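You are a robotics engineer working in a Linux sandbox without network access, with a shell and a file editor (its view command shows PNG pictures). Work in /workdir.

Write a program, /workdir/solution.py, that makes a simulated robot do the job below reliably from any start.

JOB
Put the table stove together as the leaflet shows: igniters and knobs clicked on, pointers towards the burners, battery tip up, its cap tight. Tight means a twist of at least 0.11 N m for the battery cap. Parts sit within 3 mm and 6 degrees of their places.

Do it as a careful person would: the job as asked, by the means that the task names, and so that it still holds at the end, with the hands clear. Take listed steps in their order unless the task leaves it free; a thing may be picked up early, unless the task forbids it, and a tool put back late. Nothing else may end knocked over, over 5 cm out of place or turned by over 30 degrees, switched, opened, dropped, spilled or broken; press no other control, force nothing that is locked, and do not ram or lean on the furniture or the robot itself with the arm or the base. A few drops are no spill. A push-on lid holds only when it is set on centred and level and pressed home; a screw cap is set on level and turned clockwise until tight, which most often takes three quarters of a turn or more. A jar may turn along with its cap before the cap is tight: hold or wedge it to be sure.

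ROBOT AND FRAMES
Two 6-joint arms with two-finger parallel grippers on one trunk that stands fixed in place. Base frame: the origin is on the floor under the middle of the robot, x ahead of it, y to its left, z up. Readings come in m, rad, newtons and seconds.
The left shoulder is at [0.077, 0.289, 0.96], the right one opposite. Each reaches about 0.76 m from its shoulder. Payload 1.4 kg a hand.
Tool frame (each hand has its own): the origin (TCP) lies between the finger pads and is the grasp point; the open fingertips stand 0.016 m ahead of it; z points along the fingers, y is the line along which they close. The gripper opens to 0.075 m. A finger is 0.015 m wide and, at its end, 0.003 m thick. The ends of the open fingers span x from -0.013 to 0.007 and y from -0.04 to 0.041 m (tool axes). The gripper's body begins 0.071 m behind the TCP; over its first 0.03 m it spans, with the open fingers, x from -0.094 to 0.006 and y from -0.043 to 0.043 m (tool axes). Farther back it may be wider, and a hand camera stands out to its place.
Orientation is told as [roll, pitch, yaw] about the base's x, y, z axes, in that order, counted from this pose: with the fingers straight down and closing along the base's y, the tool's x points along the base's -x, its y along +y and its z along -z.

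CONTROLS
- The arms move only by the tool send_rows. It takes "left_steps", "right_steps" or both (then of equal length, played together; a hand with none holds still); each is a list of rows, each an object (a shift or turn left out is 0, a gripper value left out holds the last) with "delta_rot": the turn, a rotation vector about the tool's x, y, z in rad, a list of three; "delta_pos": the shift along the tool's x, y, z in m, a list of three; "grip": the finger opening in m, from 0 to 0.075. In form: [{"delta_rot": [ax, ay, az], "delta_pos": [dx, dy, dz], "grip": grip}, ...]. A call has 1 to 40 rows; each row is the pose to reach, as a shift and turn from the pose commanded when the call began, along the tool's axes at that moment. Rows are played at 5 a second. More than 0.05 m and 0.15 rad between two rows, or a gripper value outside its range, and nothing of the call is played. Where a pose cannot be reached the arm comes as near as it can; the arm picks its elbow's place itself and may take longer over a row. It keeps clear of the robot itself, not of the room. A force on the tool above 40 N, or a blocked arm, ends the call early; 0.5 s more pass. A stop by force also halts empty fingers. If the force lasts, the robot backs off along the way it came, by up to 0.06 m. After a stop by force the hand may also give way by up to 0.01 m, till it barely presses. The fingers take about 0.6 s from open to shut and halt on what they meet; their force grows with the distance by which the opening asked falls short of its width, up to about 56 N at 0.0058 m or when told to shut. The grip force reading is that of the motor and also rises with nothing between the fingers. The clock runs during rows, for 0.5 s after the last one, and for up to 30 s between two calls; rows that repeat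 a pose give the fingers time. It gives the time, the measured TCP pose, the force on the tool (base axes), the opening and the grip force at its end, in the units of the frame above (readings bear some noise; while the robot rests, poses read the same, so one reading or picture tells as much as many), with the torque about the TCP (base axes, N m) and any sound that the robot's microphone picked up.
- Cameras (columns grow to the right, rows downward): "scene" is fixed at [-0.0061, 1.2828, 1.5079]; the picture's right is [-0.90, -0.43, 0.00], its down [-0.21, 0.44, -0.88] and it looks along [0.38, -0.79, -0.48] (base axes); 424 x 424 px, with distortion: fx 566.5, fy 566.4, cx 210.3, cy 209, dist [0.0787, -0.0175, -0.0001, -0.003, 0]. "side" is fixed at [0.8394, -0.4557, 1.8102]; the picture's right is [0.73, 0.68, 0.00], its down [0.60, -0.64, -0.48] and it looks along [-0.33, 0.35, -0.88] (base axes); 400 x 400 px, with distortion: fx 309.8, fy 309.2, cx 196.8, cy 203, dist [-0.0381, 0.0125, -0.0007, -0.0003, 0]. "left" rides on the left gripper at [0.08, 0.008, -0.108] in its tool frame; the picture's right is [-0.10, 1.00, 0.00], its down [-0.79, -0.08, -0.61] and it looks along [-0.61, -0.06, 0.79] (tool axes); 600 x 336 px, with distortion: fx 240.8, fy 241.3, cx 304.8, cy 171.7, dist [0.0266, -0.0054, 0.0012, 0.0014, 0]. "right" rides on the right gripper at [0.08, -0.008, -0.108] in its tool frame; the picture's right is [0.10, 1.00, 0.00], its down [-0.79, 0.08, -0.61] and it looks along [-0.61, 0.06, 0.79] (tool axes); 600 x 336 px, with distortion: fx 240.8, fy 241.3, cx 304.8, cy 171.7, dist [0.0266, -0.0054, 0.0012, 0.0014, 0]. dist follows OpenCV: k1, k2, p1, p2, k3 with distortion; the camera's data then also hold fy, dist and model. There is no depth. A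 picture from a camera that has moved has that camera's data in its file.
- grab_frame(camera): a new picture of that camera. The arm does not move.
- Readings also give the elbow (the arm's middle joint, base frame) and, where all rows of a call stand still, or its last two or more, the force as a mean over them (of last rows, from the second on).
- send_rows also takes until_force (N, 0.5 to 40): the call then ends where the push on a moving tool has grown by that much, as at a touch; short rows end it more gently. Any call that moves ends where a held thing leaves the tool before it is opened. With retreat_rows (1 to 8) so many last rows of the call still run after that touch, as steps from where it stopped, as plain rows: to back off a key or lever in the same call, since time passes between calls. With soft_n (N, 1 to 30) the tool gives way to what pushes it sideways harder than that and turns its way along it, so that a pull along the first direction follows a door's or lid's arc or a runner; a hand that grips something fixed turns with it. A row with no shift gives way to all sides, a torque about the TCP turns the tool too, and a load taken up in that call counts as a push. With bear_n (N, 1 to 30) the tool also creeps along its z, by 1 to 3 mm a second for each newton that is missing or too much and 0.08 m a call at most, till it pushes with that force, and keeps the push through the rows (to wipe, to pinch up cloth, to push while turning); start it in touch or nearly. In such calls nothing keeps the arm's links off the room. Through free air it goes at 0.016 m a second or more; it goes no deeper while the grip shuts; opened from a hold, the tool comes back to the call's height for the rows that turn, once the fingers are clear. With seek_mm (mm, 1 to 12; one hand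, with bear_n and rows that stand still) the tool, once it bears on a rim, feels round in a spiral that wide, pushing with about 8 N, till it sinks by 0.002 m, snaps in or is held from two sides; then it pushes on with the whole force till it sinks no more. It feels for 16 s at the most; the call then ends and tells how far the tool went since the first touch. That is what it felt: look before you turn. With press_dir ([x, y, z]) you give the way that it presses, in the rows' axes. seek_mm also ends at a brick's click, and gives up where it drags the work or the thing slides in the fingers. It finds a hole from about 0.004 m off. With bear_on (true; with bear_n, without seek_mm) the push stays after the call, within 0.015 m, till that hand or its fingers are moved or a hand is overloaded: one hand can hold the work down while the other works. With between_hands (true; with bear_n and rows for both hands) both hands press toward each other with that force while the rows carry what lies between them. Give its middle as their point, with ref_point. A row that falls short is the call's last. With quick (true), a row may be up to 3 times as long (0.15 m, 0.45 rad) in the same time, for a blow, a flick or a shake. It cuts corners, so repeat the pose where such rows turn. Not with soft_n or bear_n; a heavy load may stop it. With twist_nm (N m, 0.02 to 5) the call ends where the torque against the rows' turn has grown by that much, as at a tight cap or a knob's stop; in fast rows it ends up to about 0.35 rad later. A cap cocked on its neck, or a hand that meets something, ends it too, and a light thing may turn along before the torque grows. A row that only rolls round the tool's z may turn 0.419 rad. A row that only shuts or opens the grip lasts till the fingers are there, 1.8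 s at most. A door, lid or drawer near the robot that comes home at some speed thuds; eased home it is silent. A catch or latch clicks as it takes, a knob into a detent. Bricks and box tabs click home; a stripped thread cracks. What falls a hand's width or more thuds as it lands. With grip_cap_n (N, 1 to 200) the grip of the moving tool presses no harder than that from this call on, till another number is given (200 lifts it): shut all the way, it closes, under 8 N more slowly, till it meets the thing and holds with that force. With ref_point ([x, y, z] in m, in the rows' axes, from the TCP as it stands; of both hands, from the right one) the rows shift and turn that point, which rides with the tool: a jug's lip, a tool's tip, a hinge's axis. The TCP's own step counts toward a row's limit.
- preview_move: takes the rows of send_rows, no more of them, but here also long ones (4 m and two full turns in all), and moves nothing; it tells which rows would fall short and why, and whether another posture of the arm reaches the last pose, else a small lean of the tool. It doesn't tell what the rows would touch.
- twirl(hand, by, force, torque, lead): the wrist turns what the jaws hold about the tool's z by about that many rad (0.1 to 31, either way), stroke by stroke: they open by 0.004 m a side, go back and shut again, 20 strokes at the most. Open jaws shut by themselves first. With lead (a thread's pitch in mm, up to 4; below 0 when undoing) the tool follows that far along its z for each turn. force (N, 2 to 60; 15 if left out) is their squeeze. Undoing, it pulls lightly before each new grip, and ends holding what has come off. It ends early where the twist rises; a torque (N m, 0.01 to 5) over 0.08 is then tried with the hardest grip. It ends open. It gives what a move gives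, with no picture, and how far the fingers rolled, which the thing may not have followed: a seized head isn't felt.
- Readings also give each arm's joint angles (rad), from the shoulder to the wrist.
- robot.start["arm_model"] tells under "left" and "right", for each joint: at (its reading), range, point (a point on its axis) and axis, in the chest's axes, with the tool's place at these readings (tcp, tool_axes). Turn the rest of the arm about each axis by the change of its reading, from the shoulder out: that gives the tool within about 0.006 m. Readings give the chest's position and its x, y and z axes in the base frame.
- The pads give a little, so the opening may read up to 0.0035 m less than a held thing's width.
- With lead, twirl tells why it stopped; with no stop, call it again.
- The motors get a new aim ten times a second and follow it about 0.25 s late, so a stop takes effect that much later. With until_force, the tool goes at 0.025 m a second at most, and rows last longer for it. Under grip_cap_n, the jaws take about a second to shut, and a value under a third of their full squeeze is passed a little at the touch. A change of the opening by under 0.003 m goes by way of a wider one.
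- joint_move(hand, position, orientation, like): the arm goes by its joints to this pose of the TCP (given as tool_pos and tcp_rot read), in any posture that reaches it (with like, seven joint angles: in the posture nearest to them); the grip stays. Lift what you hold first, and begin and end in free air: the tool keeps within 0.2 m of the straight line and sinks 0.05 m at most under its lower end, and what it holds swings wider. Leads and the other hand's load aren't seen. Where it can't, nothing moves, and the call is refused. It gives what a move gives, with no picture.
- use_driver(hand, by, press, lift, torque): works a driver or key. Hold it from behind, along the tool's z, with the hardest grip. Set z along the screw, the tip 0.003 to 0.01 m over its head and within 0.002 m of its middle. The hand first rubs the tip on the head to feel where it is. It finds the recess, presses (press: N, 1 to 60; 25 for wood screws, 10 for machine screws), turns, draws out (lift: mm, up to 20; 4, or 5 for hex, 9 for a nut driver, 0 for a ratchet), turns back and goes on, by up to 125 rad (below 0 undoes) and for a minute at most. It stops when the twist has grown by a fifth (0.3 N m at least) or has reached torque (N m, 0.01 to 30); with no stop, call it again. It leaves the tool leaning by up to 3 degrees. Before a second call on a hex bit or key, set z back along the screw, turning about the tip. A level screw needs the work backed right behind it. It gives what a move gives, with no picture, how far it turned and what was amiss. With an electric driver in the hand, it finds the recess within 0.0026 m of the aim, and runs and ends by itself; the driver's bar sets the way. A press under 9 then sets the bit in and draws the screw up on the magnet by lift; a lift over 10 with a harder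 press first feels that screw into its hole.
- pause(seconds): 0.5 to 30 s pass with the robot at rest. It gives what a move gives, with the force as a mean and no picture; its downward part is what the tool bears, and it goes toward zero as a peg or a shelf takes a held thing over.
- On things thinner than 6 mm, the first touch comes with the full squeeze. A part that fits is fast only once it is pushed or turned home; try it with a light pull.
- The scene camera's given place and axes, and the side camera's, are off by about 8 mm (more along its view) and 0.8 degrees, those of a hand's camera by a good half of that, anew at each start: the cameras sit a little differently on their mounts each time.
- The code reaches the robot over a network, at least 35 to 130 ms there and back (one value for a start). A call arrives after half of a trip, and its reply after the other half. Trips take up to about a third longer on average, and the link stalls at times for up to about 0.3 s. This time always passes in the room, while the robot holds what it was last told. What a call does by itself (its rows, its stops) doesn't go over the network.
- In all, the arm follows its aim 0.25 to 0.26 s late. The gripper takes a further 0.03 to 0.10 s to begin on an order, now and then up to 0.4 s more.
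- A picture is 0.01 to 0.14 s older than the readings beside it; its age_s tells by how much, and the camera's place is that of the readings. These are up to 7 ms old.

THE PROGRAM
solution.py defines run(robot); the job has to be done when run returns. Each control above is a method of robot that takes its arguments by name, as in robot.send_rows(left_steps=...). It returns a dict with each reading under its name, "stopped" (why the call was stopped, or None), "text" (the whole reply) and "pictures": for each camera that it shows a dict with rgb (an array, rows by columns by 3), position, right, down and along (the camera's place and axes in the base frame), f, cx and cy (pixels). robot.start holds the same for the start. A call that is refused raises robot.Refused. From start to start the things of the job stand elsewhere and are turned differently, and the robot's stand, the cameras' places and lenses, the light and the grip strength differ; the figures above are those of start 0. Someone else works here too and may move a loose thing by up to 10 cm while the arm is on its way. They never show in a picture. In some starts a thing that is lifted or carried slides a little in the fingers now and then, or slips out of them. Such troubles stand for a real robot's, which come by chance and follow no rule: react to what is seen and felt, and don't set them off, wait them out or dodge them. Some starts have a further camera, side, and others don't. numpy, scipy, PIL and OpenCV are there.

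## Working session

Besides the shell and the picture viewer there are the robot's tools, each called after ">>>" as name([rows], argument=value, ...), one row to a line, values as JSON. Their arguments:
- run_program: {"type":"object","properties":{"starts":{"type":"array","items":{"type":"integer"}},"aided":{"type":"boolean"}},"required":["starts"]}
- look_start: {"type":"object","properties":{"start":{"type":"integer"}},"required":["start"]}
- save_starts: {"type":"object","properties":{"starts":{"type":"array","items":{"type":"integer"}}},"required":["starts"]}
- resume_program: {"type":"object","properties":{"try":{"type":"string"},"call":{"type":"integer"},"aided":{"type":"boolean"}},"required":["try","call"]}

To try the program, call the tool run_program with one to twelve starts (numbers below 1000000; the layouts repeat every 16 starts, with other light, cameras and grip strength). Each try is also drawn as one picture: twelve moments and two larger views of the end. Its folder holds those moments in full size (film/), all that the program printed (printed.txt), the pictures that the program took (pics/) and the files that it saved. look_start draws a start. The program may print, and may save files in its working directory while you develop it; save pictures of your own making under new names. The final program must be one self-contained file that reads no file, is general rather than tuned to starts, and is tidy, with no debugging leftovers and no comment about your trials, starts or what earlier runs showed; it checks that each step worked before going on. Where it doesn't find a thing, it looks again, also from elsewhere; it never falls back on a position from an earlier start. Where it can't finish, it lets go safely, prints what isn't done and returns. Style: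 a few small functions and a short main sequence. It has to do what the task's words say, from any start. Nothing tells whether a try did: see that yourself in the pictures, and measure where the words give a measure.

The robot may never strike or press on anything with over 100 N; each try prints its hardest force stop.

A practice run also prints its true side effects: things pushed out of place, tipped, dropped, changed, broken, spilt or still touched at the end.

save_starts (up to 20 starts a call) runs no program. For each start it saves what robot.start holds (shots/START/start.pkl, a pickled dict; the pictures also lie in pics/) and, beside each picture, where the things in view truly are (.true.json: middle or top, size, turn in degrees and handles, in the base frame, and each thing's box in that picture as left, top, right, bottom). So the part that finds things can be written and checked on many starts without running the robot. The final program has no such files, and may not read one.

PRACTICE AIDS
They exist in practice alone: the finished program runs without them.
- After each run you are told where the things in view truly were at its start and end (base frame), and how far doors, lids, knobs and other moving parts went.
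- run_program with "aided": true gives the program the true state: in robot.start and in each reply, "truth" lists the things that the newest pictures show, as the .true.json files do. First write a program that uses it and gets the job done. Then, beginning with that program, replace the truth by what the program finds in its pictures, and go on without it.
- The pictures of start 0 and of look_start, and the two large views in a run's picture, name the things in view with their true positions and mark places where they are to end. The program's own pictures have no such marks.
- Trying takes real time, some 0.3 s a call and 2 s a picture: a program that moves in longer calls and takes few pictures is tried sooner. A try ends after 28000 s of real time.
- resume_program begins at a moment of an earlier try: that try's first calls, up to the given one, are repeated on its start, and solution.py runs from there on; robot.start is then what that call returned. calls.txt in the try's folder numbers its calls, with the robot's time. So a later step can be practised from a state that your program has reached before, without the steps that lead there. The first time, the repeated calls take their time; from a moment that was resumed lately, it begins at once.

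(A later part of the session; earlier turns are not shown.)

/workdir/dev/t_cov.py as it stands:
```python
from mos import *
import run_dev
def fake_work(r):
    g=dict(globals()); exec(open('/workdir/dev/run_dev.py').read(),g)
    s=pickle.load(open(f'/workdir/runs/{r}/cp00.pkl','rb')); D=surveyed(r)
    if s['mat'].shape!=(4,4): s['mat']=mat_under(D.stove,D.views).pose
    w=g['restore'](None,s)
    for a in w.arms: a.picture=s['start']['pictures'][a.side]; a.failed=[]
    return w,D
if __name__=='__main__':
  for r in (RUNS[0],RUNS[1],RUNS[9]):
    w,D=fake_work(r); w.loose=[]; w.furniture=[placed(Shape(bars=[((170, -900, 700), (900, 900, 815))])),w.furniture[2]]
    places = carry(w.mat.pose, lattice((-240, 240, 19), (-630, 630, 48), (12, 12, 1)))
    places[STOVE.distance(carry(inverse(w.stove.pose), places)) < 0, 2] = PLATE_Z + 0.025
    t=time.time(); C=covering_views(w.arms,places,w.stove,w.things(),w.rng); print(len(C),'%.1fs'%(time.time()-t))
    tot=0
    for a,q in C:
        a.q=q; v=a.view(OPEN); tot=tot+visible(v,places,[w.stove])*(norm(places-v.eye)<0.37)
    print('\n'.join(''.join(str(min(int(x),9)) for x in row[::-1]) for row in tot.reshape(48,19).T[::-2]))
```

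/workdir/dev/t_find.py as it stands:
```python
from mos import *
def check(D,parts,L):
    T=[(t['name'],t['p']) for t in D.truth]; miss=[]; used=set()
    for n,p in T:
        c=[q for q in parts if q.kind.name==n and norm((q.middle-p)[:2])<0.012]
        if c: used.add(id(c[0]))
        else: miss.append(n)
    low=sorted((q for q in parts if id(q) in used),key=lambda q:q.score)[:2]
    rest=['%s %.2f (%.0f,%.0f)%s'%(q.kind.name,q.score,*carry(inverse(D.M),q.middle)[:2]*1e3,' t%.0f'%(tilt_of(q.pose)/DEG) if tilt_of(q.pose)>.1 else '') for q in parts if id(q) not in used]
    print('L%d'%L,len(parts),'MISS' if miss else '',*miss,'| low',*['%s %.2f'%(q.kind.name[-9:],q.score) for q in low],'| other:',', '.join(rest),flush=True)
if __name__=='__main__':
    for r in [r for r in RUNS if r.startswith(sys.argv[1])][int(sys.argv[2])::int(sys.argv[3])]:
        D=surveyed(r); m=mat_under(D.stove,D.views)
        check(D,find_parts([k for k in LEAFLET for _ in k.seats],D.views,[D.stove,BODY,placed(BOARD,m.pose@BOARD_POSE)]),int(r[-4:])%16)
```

```bash
cd /workdir; cat src/35_finding.py src/40_hand.py
```

```text
# ---------------------------------------------------------------- finding parts

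def ramp(x, zero, one):
    return np.clip((x - zero) / (one - zero), 0, 1)


def mat_colour(view, stove):
    """The colour of the grey mat, as the plate's cream shows it."""
    points = carry(stove.pose, lattice((-100, 100, 12), (-180, 180, 20), (0, 0, 1)))
    return np.percentile(view.at(view.rgb, view.pixel(points[view.shows(points)])), 65, axis=0) / [1.62, 1.56, 1.41]


def colours_of(view):
    """How much each pixel is of each colour, from 0 to 255."""
    if view.colours is None:
        r, g, b = np.moveaxis(view.rgb / view.grey.astype(np.float32), -1, 0)
        light = (r + g + b) / 3
        red, yellow = (r - g) / (light + 0.05), (g - b) / (light + 0.05)
        plain = ramp(np.hypot(red, yellow), 0.26, 0.14)
        spot = (view.rgb + np.float32(1)) / (cv2.medianBlur(view.rgb, 55) + np.float32(1))
        whitish = ramp(light, 0.55, 0.85) * ramp(np.hypot(red, yellow), 0.32, 0.18)
        white = whitish * ramp(spot[..., 2], 1.05, 1.25)
        shares = {
            "dark": ramp(light, 0.75, 0.45) * ramp(np.hypot(red, yellow), 0.45, 0.25),
            "grey": ramp(light, 0.35, 0.55) * plain,
            "white": white,
            "white on cream": np.maximum(white, whitish * ramp(spot[..., 2] / spot[..., 0], 1.03, 1.09)),
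            "wood": ramp(red + yellow, 0.15, 0.3),
            "red": ramp(red, 0.3, 0.55) * ramp(yellow, 0.28, 0.15),
            "orange": ramp(red, 0.45, 0.65) * ramp(yellow, 0.15, 0.28),
            "brass": ramp(yellow, 0.33, 0.48) * ramp(red, 0.6, 0.45) * ramp(red, -0.05, 0.05),
            "green": ramp(yellow - red, 0.1, 0.3) * ramp(red, -0.08, -0.25)}
        view.colours = {colour: np.uint8(255 * share) for colour, share in shares.items()}
    return view.colours


def paint_in(view, colour, height):
    return colours_of(view)["white on cream" if colour == "white" and height > PLATE_Z - 0.01 else colour]


class Part:
    """A part, its pose, and the doubt about that as the covariance of a step about its middle.

    Shadows spoil colours, so a part that was seen or held before is granted at least the likeness `familiar`.
    """

    def __init__(self, kind, T, cov, shape=None, familiar=0):
        self.kind, self.shape, self.pose, self.cov = kind, shape or kind.shape, T, cov
        self.familiar, self.home, self.troubles = familiar, False, 0

    @property
    def middle(self):
        return carry(self.pose, UP * self.shape.top / 2)

    @property
    def lying(self):
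        return tilt_of(self.pose) > 50 * DEG

    def shown(self, view, others):
        """The share of the part that the view shows."""
        points = carry(self.pose, self.shape.points[::5])
        return visible(view, points, others).mean()

    def painted(self, view, T, others):
        """How well the colours agree with the part at this pose."""
        shares, ring = [], turns(UP, np.arange(24) * np.pi / 12)[:, :3, 0]
        for colour, inner, outer, z in self.kind.paint:
            points = carry(T, (ring * np.resize(np.linspace(inner, outer, 5), 24)[:, None] + UP * z) * MM)
            points = points[visible(view, points, [placed(self.shape, T), *others])]
            if len(points):
                shares.append(view.at(paint_in(view, colour, T[2, 3]), view.pixel(points)).mean() / 255)
        return np.mean(shares) if shares else 0.0

    def has_ends(self, view, T):
        """How clearly the colour changes at the ends of a lying part, which tells it from a stretch of some long edge."""
        axis = carry(T, np.outer([-0.35, -0.2, 0.2, 0.35, 0.5, 0.65, 1.15, 1.3], UP * self.shape.top))
        below, foot, head, above = np.log1p(view.at(view.rgb, view.pixel(axis)).reshape(4, 2, 3).mean(1))
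        return ramp(abs(below - foot).max() + abs(head - above).max(), 0.15, 0.45)

    def has_pin(self, view, T):
        """How clearly a speck shows at the tip, as the igniter's metal pin does."""
        tip, size = carry(T, UP * 0.0235), view.lens["f"] * MM / norm(view.eye - T[:3, 3])
        patch = cv2.getRectSubPix(view.rgb, (41, 41), tuple(view.pixel(tip).clip(0, view.rgb.shape[1::-1])))
        light = cv2.GaussianBlur(np.log1p(patch.mean(-1, dtype=np.float32)), (0, 0), 0.4 * size)
        dip = cv2.morphologyEx(light, cv2.MORPH_BLACKHAT, cv2.getStructuringElement(cv2.MORPH_ELLIPSE, (int(4.5 * size) | 1,) * 2))
        near = view.pixel(tip + lattice(*[(-1.5, 1.5, 3)] * 3)) - view.pixel(tip) + 20
        return ramp(view.at(dip - cv2.GaussianBlur(dip, (0, 0), 3 * size), near).max(), 0.02, 0.12)

    def doubtful(self, things):
        """A mark against a part that is sunk in the stove or the furniture, or that may be a piece of the leaflet's print."""
        points = carry(self.pose, self.shape.points[::7])
        gaps = {thing.shape: thing.shape.distance(carry(inverse(thing.pose), points)).min() for thing in things if not isinstance(thing, Part)}
        return 0.2 * ramp(min(gaps.values()), -0.006, -0.012) + 0.12 * (gaps.get(BOARD, 1) < 0.015) * (1 - self.familiar)

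    def match(self, view, others, slack, tries=2):
        """Fits the part to a view whose own place is in doubt by `slack`; the score tells how well that went."""
        found = fit(view, [self], self.middle, self.cov + slack, others, tries)
        T = nudged(self.pose, found.step, self.middle)
        likeness = ramp(self.painted(view, T, others), 0.05, 0.6) * (self.has_ends(view, T) if self.lying else 1)
        found.score = found.support * max(likeness, self.familiar)
        if self.kind is IGNITER and self.familiar < 1:
            found.score *= 0.5 + 0.6 * self.has_pin(view, T)
        return found

    def take_in(self, found, slack):
        prior = self.cov + slack
        gain = self.cov @ np.linalg.inv(prior)
        self.pose = nudged(self.pose, gain @ found.step, self.middle)
        self.cov = self.cov - gain @ (prior - found.cov) @ gain.T


def in_sight(eye, points, things):
    """Whether none of the things stands between the eye and each point."""
    clear = np.ones(len(points), bool)
    for thing in things:
        back = inverse(thing.pose)
        clear &= ~thing.shape.hides(carry(back, points), carry(back, eye))
    return clear


def visible(view, points, things):
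    return view.shows(points) & in_sight(view.eye, points, things)


def stove_guesses(view):
    """Poses of the stove that put its two burner seats on circles in the picture."""
    plane, apart = Plane(view, PLATE_Z + SEAT_TOP * MM), 2 * SIDE_Y * MM
    large, small = (plane.peaks(plane.circles(r), 7, 0.04) for r in STOVE.discs[[0, 4], 1])
    pairs = sorted(((s + t, a, b) for s, a in large for t, b in small if abs(norm(a - b) - apart) < 0.035), key=lambda pair: -pair[0])
    return [pose(view.eye + ((a + b) / 2 - view.eye) * apart / norm(a - b), UP * np.arctan2(b[0] - a[0], a[1] - b[1]))
            @ pose(np.array([-SEAT_X, 0, -SEAT_TOP]) * MM) for _, a, b in pairs[:4]]


def stove_sighting(view):
    """The stove's pose as it appears in the view, or None."""
    for seen in stove_guesses(view):
        for needed in (0.15, 0.25, 0.6):
            pivot = carry(seen, [SEAT_X * MM, 0, 0])
            found = fit(view, [placed(STOVE, seen)], pivot, spread([3, 3, 5], [3, 3.5, 1.2]), tries=12)
            seen = nudged(seen, found.step, pivot)
            if found.support < needed:
                break
        else:
            return seen
    return None


def mat_under(stove, views):
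    """The mat, laid round the stove so that the table's wood begins at its edges."""
    maps = np.zeros((len(Plane.X), len(Plane.Y), 2), np.float32)
    for view in views:
        plane = Plane(view, MAT_Z, stove)
        maps[plane.cells] += np.dstack([plane.laid(colours_of(view)["wood"]) / 255 * plane.weights, plane.weights])

    def best_shift(T, axis):
        half, other = MAT.bars[0, 1, [axis, 1 - axis]] / MM
        spans = ((-half - 110, half + 110, int(half) + 111), (-other, other, 120))
        cells = (carry(T, lattice(*spans[::1 - 2 * axis], (0, 0, 1)))[:, 1::-1] - [Plane.Y[0], Plane.X[0]]) / Plane.CELL
        shape = (spans[1 - axis][2], spans[axis][2], 2)
        wood, weight = cv2.remap(maps, np.float32(cells).reshape(shape), None, cv2.INTER_LINEAR).sum(axis).T
        rise = np.convolve(wood / (weight + 1), [1, 1, 1, 1, 0, -1, -1, -1, -1], "same")
        scores = rise[int(half):] - rise[:-int(half)]
        return scores.max(), (np.argmax(scores) - 55) * 2 * MM

    options = []
    for yaw in np.arange(-8, 8.1, 0.2) * DEG:
        T = pose([*stove.pose[:2, 3], MAT_Z], UP * yaw) @ pose(-0.02 * AHEAD)
        (along, x), (across, y) = best_shift(T, 0), best_shift(T, 1)
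        options.append((2 * along + across, T @ pose([x, y, 0])))
    return placed(MAT, max(options, key=lambda option: option[0])[1])


def likely_places(view, kinds, level, possible):
    """For each kind, where the view looks like such a part standing at about that level, and how much."""
    plane, places = Plane(view, level + 0.012), {}
    for kind in kinds:
        colour, inner, outer, z = kind.paint[0]
        inner, outer, around = (0, 5, 15) if kind.slender else (inner, outer, outer + 5)
        share = plane.laid(paint_in(view, colour, level)) / np.float32(255)
        score = plane.mean(share, inner * MM, outer * MM)
        if colour != "grey":
            score -= plane.mean(share, around * MM, (around + 5) * MM) * (2 if kind.slender else 1)
        if not kind.slender:
            score *= ramp(plane.circles(kind.shape.discs[0, 1]), -0.05, 0.6)
        height = level + z * MM
        peaks = [(value, view.eye + (place - view.eye) * (height - view.eye[2]) / (place[2] - view.eye[2]))
                 for value, place in plane.peaks(score, 20 * len(kind.seats), 0.02) if value > 0.1]
        places[kind] = [(value, place) for value, place in peaks if possible(kind, place)][:5 * len(kind.seats)]
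    return places


def guesses_at(place, kind, view):
    """The ways in which a part of this kind may stand, lean over the mat's edge or lie, with its paint at the place."""
    ray, z = (place - view.eye) / (place - view.eye)[2], kind.paint[0][3] * MM
    leans = [(0, 0)] + [(0.3, way) for way in np.arange(4) * np.pi / 2 if kind.folds != 4]
    if kind.slender:
        leans = [(0, 0)] + [(lean, way) for lean, ways in ((np.pi / 2, 12), (0.8, 6)) for way in np.arange(ways) * 2 * np.pi / ways]
    for (lean, way), yaw in itertools.product(leans, (0, 30, 60) if kind.folds == 4 else (0,)):
        turn, lying = pose(turn=UP * way) @ pose(turn=LEFT * lean) @ pose(turn=UP * (yaw * DEG - way)), lean > 1
        cov = spread([2.5, 2.5, 1], [8, 8, 12 if kind.slender else 1] if lean else [3, 3, 10 if kind.folds == 4 else 1])
        cov[:3, :3] += np.outer(ray, ray) * (5 * MM) ** 2
        cov[:3, :3] += np.outer(turn[:3, 2], turn[:3, 2]) * (lying * 5 * MM) ** 2
        paint_at = place + ray * (kind.shape.radius - z if lying else 0)
        yield Part(kind, pose(paint_at) @ turn @ pose(-UP * (0.42 * kind.shape.top if lying else z)), cov)


def best_pose(guesses, views, others, slack):
    """The guess that the views, in their order, bear out best, improved by them."""
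    for part in guesses:
        part.scores, part.score = [], 0
    for view, kept in zip(views, (5, 3, 2, 1, 1)):
        for part in guesses:
            found = part.match(view, others, slack, 1 if len(guesses) > 5 else 2)
            part.scores.append(found.score - 0.004 * found.surprise ** 2)
            if found.score > 0.25:
                part.take_in(found, slack)
            counted = sorted(part.scores)[len(part.scores) // 4:]
            part.score = sum(counted) / max(len(counted) + 0.3, 1.7) - 0.04 * (tilt_of(part.pose) > 8 * DEG)
            part.score -= part.doubtful(others)
        guesses = sorted(guesses, key=lambda part: -part.score)[:kept]
    return guesses[0]


def overlap(part, place, radius=0):
    local = carry(inverse(part.pose), place)
    return norm(local - UP * local[2].clip(0, part.shape.top)) < max(part.shape.radius + 0.003, radius, 0.012)


def candidates(kind, views, places, things, slack, tried):
    """Parts of this kind at the places on which the views agree most, other than those in `tried`, to which they are added."""
    def open_to(view, place):
        return norm(view.eye - place) < 0.52 and visible(view, place[None], things)[0]

    known = [thing for thing in things if isinstance(thing, Part) and (not thing.home or thing.kind.paint[0][0] == kind.paint[0][0])]
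    votes = [(value, place, view) for view, found in zip(views, places) for value, place in found[kind]
             if open_to(view, place) and not any(overlap(part, place) for part in known)]
    ranked, parts = [], []
    for value, place, view in votes:
        showing = [other for other in views if open_to(other, place)]
        agreeing = sum(max([v for v, p, by in votes if by is other and norm(p - place) < 0.018], default=0) for other in showing)
        ranked.append((agreeing / (len(showing) + 1) + 0.3 * value - 0.3 * norm(view.eye - place), place, view, showing))
    for _, place, view, showing in sorted(ranked, key=lambda entry: -entry[0]):
        if len(parts) < 3 * len(kind.seats) and all(norm(place - other) > max(kind.shape.radius / 2, 0.018) for other in tried):
            tried.append(place)
            guesses = list(guesses_at(place, kind, view))
            shares = {other: guesses[0].shown(other, things) for other in showing}
            showing = [other for other in showing if other is view or shares[other] > 0.6]
            showing.sort(key=lambda other: norm(other.eye - place) - 0.1 * (other is view) - shares[other])
            parts.append(best_pose(guesses, showing, things, slack))
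    return [part for part in parts if not any(overlap(other, part.middle) for other in known)]


def find_parts(kinds, views, things, possible, level=LEVELS[0]):
    """The most convincing parts that fit side by side at possible places; `kinds` names each kind as often as it is wanted."""
    places, tried = [likely_places(view, set(kinds), level, possible) for view in views], {kind: [] for kind in kinds}
    wanted, parts, chosen = list(kinds), [], []
    for needed in (0.5, 0.35, 0.2):
        for kind in dict.fromkeys(wanted):
            parts += candidates(kind, views, places, things + chosen, spread(2, 0.5), tried[kind])
        for part in sorted(parts, key=lambda part: -part.score):
            if part.score > needed and part.kind in wanted and not any(overlap(other, part.middle, part.shape.radius) for other in chosen):
                chosen.append(part)
                wanted.remove(part.kind)
    return chosen
# ---------------------------------------------------------------- the hand

OPEN = 0.075
# Cuts through a finger, in mm: z, x of its front and of its back, its thickness in front, its set-back behind.
FINGER = np.array([(15.3, 6.1, -4.9, 2.9, 0), (8, 5.7, -11.8, 4.45, 0), (0, 5.3, -19, 6.2, 0.1),
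                   (-8, 4.9, -27, 7.85, 0.8), (-18, 4.3, -36.5, 12.3, 1.5), (-30, 3.7, -55, 18.05, 1.5),
                   (-38, 3.2, -75, 21.9, 1.5), (-43, 2.9, -95, 24.2, 1.5), (-49, 2.6, -95, 26.55, 1.5)]) * MM


def finger_corners(gap):
    """By finger and cut, the corners front outside, back inside, front inside and back outside."""
    z, front, back, thick, set_back = FINGER.T
    corners = np.stack([np.c_[front, thick, z], np.c_[back, set_back, z],
                        np.c_[front, 0 * z, z], np.c_[back, set_back + 3 * MM, z]], 1) + gap / 2 * LEFT
    return np.stack([corners, corners * [1, -1, 1]])


def hand_points(gap):
    """Points all over the hand in the tool frame, at one gap or several, and the room that each of them wants."""
    corners = np.vstack([finger_corners(one) for one in np.ravel(gap)])
    corners = np.concatenate([corners, (corners[:, 1:] + corners[:, :-1]) / 2], 1)
    fingers = np.concatenate([corners, (corners[:, :, :2] + corners[:, :, 1::-1]) / 2], 2).reshape(-1, 3)
    body = lattice((-94, 6, 6), (-45, 45, 5), (-105, -70, 2))
    cube = carry(pose([0.083, 0, -0.112], LEFT * -0.66), lattice((-12, 12, 2), (-19, 19, 4), (-12, 12, 2)))
    camera = np.vstack([cube, lattice((15, 55, 3), (0, 0, 1), (-106, -106, 1))])
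    wrist = lattice((-75, -10, 2), (-35, 35, 2), (-200, -140, 2))
    points = np.vstack([fingers, body, camera, wrist])
    return points, np.clip(0.07 * (0.012 - points[:, 2]), 0, 0.005)


class FingerOutline:
    """The outline of the open fingers as their camera sees it."""
    dark = True

    def __init__(self, gap):
        rows = []
        for finger, side in zip(finger_corners(gap), (1, -1)):
            for line, outward in ((finger[:, 0], side * LEFT), (finger[:5, 1], -side * LEFT)):
                rows += [(a + (b - a) * t, (b - a) / 6, outward) for a, b in zip(line, line[1:]) for t in np.arange(0.5, 6) / 6]
        self.rows = np.swapaxes(rows, 0, 1)

    def edges(self, eye):
        return self.rows

    def hides(self, points, eye):
        return np.zeros(len(points), bool)


def mask_hand(view, tool, gap):
    corners, half = finger_corners(gap), max(gap / 2 + 0.027, 0.056) / MM
    pieces = [finger[i:i + 2].reshape(-1, 3) for finger in corners for i in range(len(FINGER) - 1)]
    hand = np.zeros_like(view.free)
    for piece in [*pieces, lattice((-3, 4, 2), (-half, half, 2), (-85, -48.5, 2))]:
        cv2.fillConvexPoly(hand, cv2.convexHull(np.round(view.pixel(carry(tool, piece))).astype(np.int32)), 1)
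    view.free[cv2.dilate(hand, cv2.getStructuringElement(cv2.MORPH_ELLIPSE, (7, 7))) > 0] = 0


def true_mount(picture, mount, gap):
    """The camera's pose in the tool frame as the fingers' outline tells it."""
    fingers = placed(FingerOutline(gap))
    found = fit(View(picture, mount), [fingers], mount[:3, 3], spread(5, 0.4), tries=12)
    return inverse(nudged(np.eye(4), found.step, mount[:3, 3])) @ mount
```

```bash
cd /workdir; cat dev/t_shift2.py; cat dev/t_body.py | head -30; cat dev/tr.sh; cat dev/plan_test.py; bash dev/tr.sh 023_start1092 16 | head -60
```

```text
from t_shift import *
w,D=stocked(11); upto(w,COLLAR); w.loose=[]
S0=w.stove.pose.copy(); print(yaw_of(S0)/DEG,[a.chain.foot.round(3) for a in w.arms],[a.error[:12].round(3) for a in w.arms])
def ends(kind,seat):
    S=w.stove.pose@seat; g,style=grasps_of(kind); t=strain(w.arms,kind,lifted(S,kind.drop),w.things())+style
    a,h,y=np.unravel_index(np.argmin(t),t.shape); T=S@g[h,y]
    return '%s%.0f(p%.0f)'%('LR'[a],t.min(),np.arccos(-T[2,2])/DEG)
for by in sys.argv[1:]:
    v=np.array(by.split(','),float); M=nudged(np.eye(4),np.r_[v[:2]*MM,0,0,0,(v[2] if len(v)>2 else 0)*DEG],S0[:3,3])
    for t in [w.stove]+w.fitted: t.pose=M@t.pose
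    out=[ends(k,s) for k in (COLLAR,KNOB,BATTERY,BATTERY_CAP) for s in k.seats]
    try: a,g,ang=stroke_for(w.arms,Part(BATTERY_CAP,w.stove.pose@BATTERY_CAP.seats[0]@pose(-0.005*UP),None),w.things()); out.append('%s%.0f'%(a.side[0],ang/DEG))
    except Trouble: out.append('xx')
    print(by,*out,flush=True)
    for t in [w.stove]+w.fitted: t.pose=inverse(M)@t.pose
from plan_test import *
def cp(r,k):
    g=dict(globals()); exec(open('/workdir/dev/run_dev.py').read(),g)
    s=pickle.load(open(f'/workdir/runs/{r}/cp{k:02d}.pkl','rb')); w=g['restore'](None,s)
    for a in w.arms: a.picture=s['start']['pictures'][a.side]; a.failed=[]
    return w
def names(th): return [t.kind.name if hasattr(t,'kind') else ['stove','table','board','mat'][[STOVE,TABLE,BOARD,MAT].index(t.shape)] for t in th]
def why(w,p,n=6):
    k=p.kind; g,style=grasps_of(k); th=w.things(p); C=strain(w.arms,k,p.pose,th)+style; N=names(th)+['body']
    for j in np.argsort(C.ravel())[:n]:
        s,h,y=np.unravel_index(j,C.shape); a=w.arms[s]; T=p.pose@g[h,y]; q=a.joints_for(lifted(T,.002))
        G=np.array([clearance(lifted(T,.002)[None],(opening_for(k),k.width),[t])[0] for t in th]+[clearance(a.chain.tool(q)[None],k.width,[BODY])[0]])
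        je,_,wr=a.corrections(); tb=clearance((a.chain.tool(q+je)@wr)[None],k.width,[BODY])[0]
        print(' ',a.side,'cost %.0f'%C.ravel()[j],'pitch %.0f head %.0f room %.2f'%(np.arcsin(T[2,0])/DEG*-1,np.arctan2(-T[0,1],T[1,1])/DEG,a.chain.room(q)),*['%s %.1f'%(N[m],G[m]*1e3) for m in np.argsort(G)[:3]],'truebody %.1f'%(tb*1e3))
if __name__=='__main__':
    w=cp('022_start1098',3); A=looks('022_start1098')
    for k in (204,209,226,246,272,290,295,300):
        L=A[k]; side,cam,tool,gap,grey=L.meta; a=w.arms[side=='right']; q=a.joints_for(tool); je,ft,wr=a.corrections()
        print(k,side,'read %.1f true %.1f world %.1f'%tuple(1e3*clearance(T[None],gap,[BODY])[0] for T in (a.chain.tool(q),a.chain.tool(q+je)@wr,tool)),'pitch %.0f head %.0f'%(-np.arcsin(tool[2,0])/DEG,np.arctan2(-tool[0,1],tool[1,1])/DEG),(tool[:3,3]*1e3).round(),(a.chain.tool(q)[:3,3]*1e3).round())
    D=dict(A[197 if 197 in A else 198].things) if 0 else None
    w.shift(nudged(np.eye(4),np.r_[.042,-.003,0,0,0,3.7*DEG],w.stove.pose[:3,3]))
    p=[p for p in w.loose if p.kind is IGNITER][0]; p.pose=[T for n,T in A[209].things if n=='igniter' and T[0,3]<.25][0]; squared_up(p); why(w,p,14)
#!/bin/bash
# RUN K [exclude pattern] [max lines]
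sed -n "/== $2 /,/== $(($2+1)) /p" /workdir/runs/$1/trace.txt | grep -v "${3:-  stove\|  appr\|  recheck}" | sed 's/  */ /g' | cut -c1-130 | head -${4:-45}
from t_cov import *
from t_find import check
BY={int(r[-4:])%16:r for r in RUNS if r[:3] in('014','016')}
def stocked(L):
    r=BY[L]; w,D=fake_work(r); f=f'/workdir/dev/cache/st_{r}.pkl'; w.loose=[]
    if not os.path.exists(f):
        P=find_parts([k for k in LEAFLET for _ in k.seats],D.views,w.hiding(),w.possible); check(D,P,L)
        for p in P: squared_up(p)
        pickle.dump([(p.kind.name,p.pose,p.cov,p.score) for p in P],open(f,'wb'))
    for n,T,c,s in pickle.load(open(f,'rb')): w.loose.append(Part(KK[n],T,c)); w.loose[-1].score=s
    return w,D
def dry(w,L):
    out=[]; t0=time.time()
    def carry_over(p,leg): out.append('[%s aside %s %.0f %s]'%(p.kind.name,leg.arm.side,leg.cost,(leg.target[:2,3]*1e3).round())); p.pose=leg.target
    def drag(by):
        w.carry=0
        class Stop(Exception): pass
        def go(arm,q,*a): T=arm.tool_at(q); out.append('[drag %s %.0f pitch %.0f head %.0f]'%(arm.side,by[0]*1e3,np.arccos(-T[2,2])/DEG,np.arctan2(-T[0,1],T[1,1])/DEG)); raise Stop
        w.go=go
        try: Work.drag_stove(w,by)
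        except Stop: w.shift(pose(by))
    w.carry_over=carry_over; w.inspect=lambda *a:True; w.refind_stove=lambda a:0; w.drag_stove=drag; w.draw_near()
    for k in LEAFLET:
        for seat in k.seats:
            c=[p for p in w.loose if p.kind is k]; S=w.stove.pose@seat; txt=''
            if not c: w.fitted.append(Part(k,S,spread(1,1))); out.append('none'); continue
            p=min(c,key=lambda p:norm(p.middle-S[:3,3]))
            try:
                for _ in range(4):
                    leg=w.plan_with_room(p,seat); S=w.stove.pose@seat; p.pose=leg.target; txt+='%s%.0f'%(leg.arm.side[0].upper(),leg.cost)
                    if leg.last or leg.cost==np.inf: break
            except Trouble: txt+='XX'
            p.pose=S; w.loose.remove(p); w.fitted.append(p); out.append(txt)
    try: a,g,ang=stroke_for(w.arms,p,w.things(p)); out.append('%s%.0f'%(a.side[0],ang/DEG))
    except Trouble: out.append('xx')
    w.put_back()
    print('L%d'%L,'%.0fs'%(time.time()-t0),*out,flush=True)
if __name__=='__main__':
    for L in map(int,sys.argv[1:]): dry(stocked(L)[0],L)
704 == 16 battery cpu 155
704 plan right 28.3 False
708 inspect True 0.36 moved 0.2 3.7 -0.7 at 687.8 -251.4 744.2 tilt 43
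708 plan right 28.1 False
719 TROUBLE recheck it has been moved
719 TROUBLE pick it has been moved
719 plan right 37.2 False
728 inspect False 0.36 moved 0.0 0.0 0.0 at 688.9 -250.0 742.9 tilt 42
778 search 24 False False
827 search 24 False False
877 search 24 True 0.24 254.1 465.3 753.5
877 plan left 5.7 True
888 inspect False 0.24 moved 0.0 0.0 0.0 at 278.6 464.9 752.7 tilt 88
937 search 24 False False
966 FAILED 16 cap
968 == 17 battery cap cpu 278
```

```bash
cd /workdir; bash dev/tr.sh 023_start1092 16 "zzz" 40 | head -32; H=60 S=400 python dev/lk.py 023_start1092:704-728; cat dev/lk.py
```

```text
704 == 16 battery cpu 155
704 plan right 28.3 False
706 stove 0.66 len 501 sur 2.5 step -1.8 0.9 -1.1
708 stove 0.61 len 872 sur 0.6 step -0.9 -2.0 1.1
708 inspect True 0.36 moved 0.2 3.7 -0.7 at 687.8 -251.4 744.2 tilt 43
708 plan right 28.1 False
710 appr -0.4 -0.4 -1.4 | -0.4 -0.0 -0.1
711 recheck 0.39 sur 1.8 step 0.3 2.0 -0.6 
712 appr 3.7 -1.3 12.6 | 0.0 -1.3 -0.0
713 appr 0.1 -1.4 3.8 | 0.3 -0.2 -0.2
714 recheck 0.29 sur 2.3 step 0.6 -0.7 -1.0 
715 appr 4.1 -1.3 3.3 | 0.3 -1.3 0.3
716 appr -5.5 4.4 -11.2 | -0.6 2.0 0.1
717 appr -4.3 2.0 -10.9 | 0.2 1.3 0.3
718 appr -0.4 -1.1 -4.6 | -0.2 0.4 -0.4
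719 TROUBLE recheck it has been moved
719 TROUBLE pick it has been moved
719 plan right 37.2 False
721 stove 0.69 len 669 sur 1.3 step -1.0 -0.8 -0.1
722 stove 0.68 len 670 sur 0.4 step -0.1 -0.1 -0.1
728 inspect False 0.36 moved 0.0 0.0 0.0 at 688.9 -250.0 742.9 tilt 42
731 stove 0.57 len 2260 sur 2.7 step -0.5 1.0 0.2
735 stove 0.57 len 639 sur 1.0 step -0.1 -0.3 -0.4
739 stove 0.67 len 505 sur 1.5 step -0.1 -0.1 -0.0
741 stove 0.50 len 3029 sur 2.1 step -0.7 -1.1 0.2
743 stove 0.55 len 4110 sur 2.4 step -0.5 -1.1 0.2
745 stove 0.53 len 3594 sur 3.0 step -1.0 -1.7 -0.3
747 stove 0.72 len 747 sur 0.7 step -4.6 2.3 2.1
749 stove 0.65 len 1232 sur 1.3 step 1.6 -1.0 0.9
751 stove 0.53 len 1595 sur 2.7 step 1.6 0.1 -2.4
753 stove 0.60 len 3471 sur 2.4 step 1.1 2.2 0.6
756 stove 0.58 len 1858 sur 1.7 step 1.2 -1.0 1.6
from dv import *
K={k.name:k.shape for k in LEAFLET}; K['stove']=STOVE
class Look:
    def __init__(s,pic): s.pic=pic; s.things=[]; s.tag=None; s.meta=None
    @property
    def view(s):
        pic={**s.pic,'rgb':cv2.imdecode(s.pic['rgb'],1)}
        if s.meta is None: return View(pic,camera_pose(pic))
        side,cam,tool,gap,grey=s.meta; v=View(pic,cam,grey); mask_hand(v,tool,gap); v.side,v.tool,v.gap=side,tool,gap; return v
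def rawlog(run): return pickle.load(open(glob.glob(f'/workdir/runs/{run}*')[0]+'/log.pkl','rb'))
def looks(run):
    out={}; k=0
    for n,kw,r,t in rawlog(run)[1:]:
        if n=='base': k=kw
        elif n!='note':
            k+=1
            if n=='grab_frame': kp=k; out[k]=Look(list(r['pictures'].values())[0])
        elif kw[0]=='look':
            L=out[kp]; L.meta=kw[1:6]; things,L.tag=kw[6:8]
            L.things=[(a,T) for a,T in L.things if not(len(things)==1 and a==things[0][0] and norm(T[:3,3]-things[0][1][:3,3])<0.02)]+things
    return out
def crop(L,size=300,half=75,dots=True,at=(0,0,0.012)):
    v=L.view; k=size/2/half; c=v.pixel(carry(v.tool,at)) if hasattr(v,'tool') else np.array([305,205.])
    im=cv2.warpAffine(v.rgb,np.array([[-k,0,size/2+k*c[0]],[0,-k,size/2+k*c[1]]]),(size,size),flags=cv2.INTER_CUBIC)
    if dots and L.things:
        for u in size/2-k*(v.pixel(edges_in(v,[Th(K[a],T) for a,T in L.things]).points)-c): cv2.circle(im,tuple(np.round(u*16).astype(int)),13,(255,0,255),-1,cv2.LINE_AA,4)
    return im
if __name__=='__main__':
    ims=[];lab=[]; half=int(os.environ.get('H',100)); size=int(os.environ.get('S',400))
    for spec in sys.argv[1:]:
        run,ks=spec.split(':'); A=looks(run)
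        for r in ks.split(','):
            lo,hi=(r.split('-')*2)[:2]
            for k in A:
                if int(lo)<=k<=int(hi):
                    ims.append(crop(A[k],size,half,not os.environ.get('RAW')) if half else overlay(A[k].view,[Th(K[a],T) for a,T in A[k].things if not os.environ.get('RAW')],1)[::-1,::-1]); lab.append(k)
    sheet(ims,min(len(ims),1600//size if half else 3),'v/a.png',1,lab)
```

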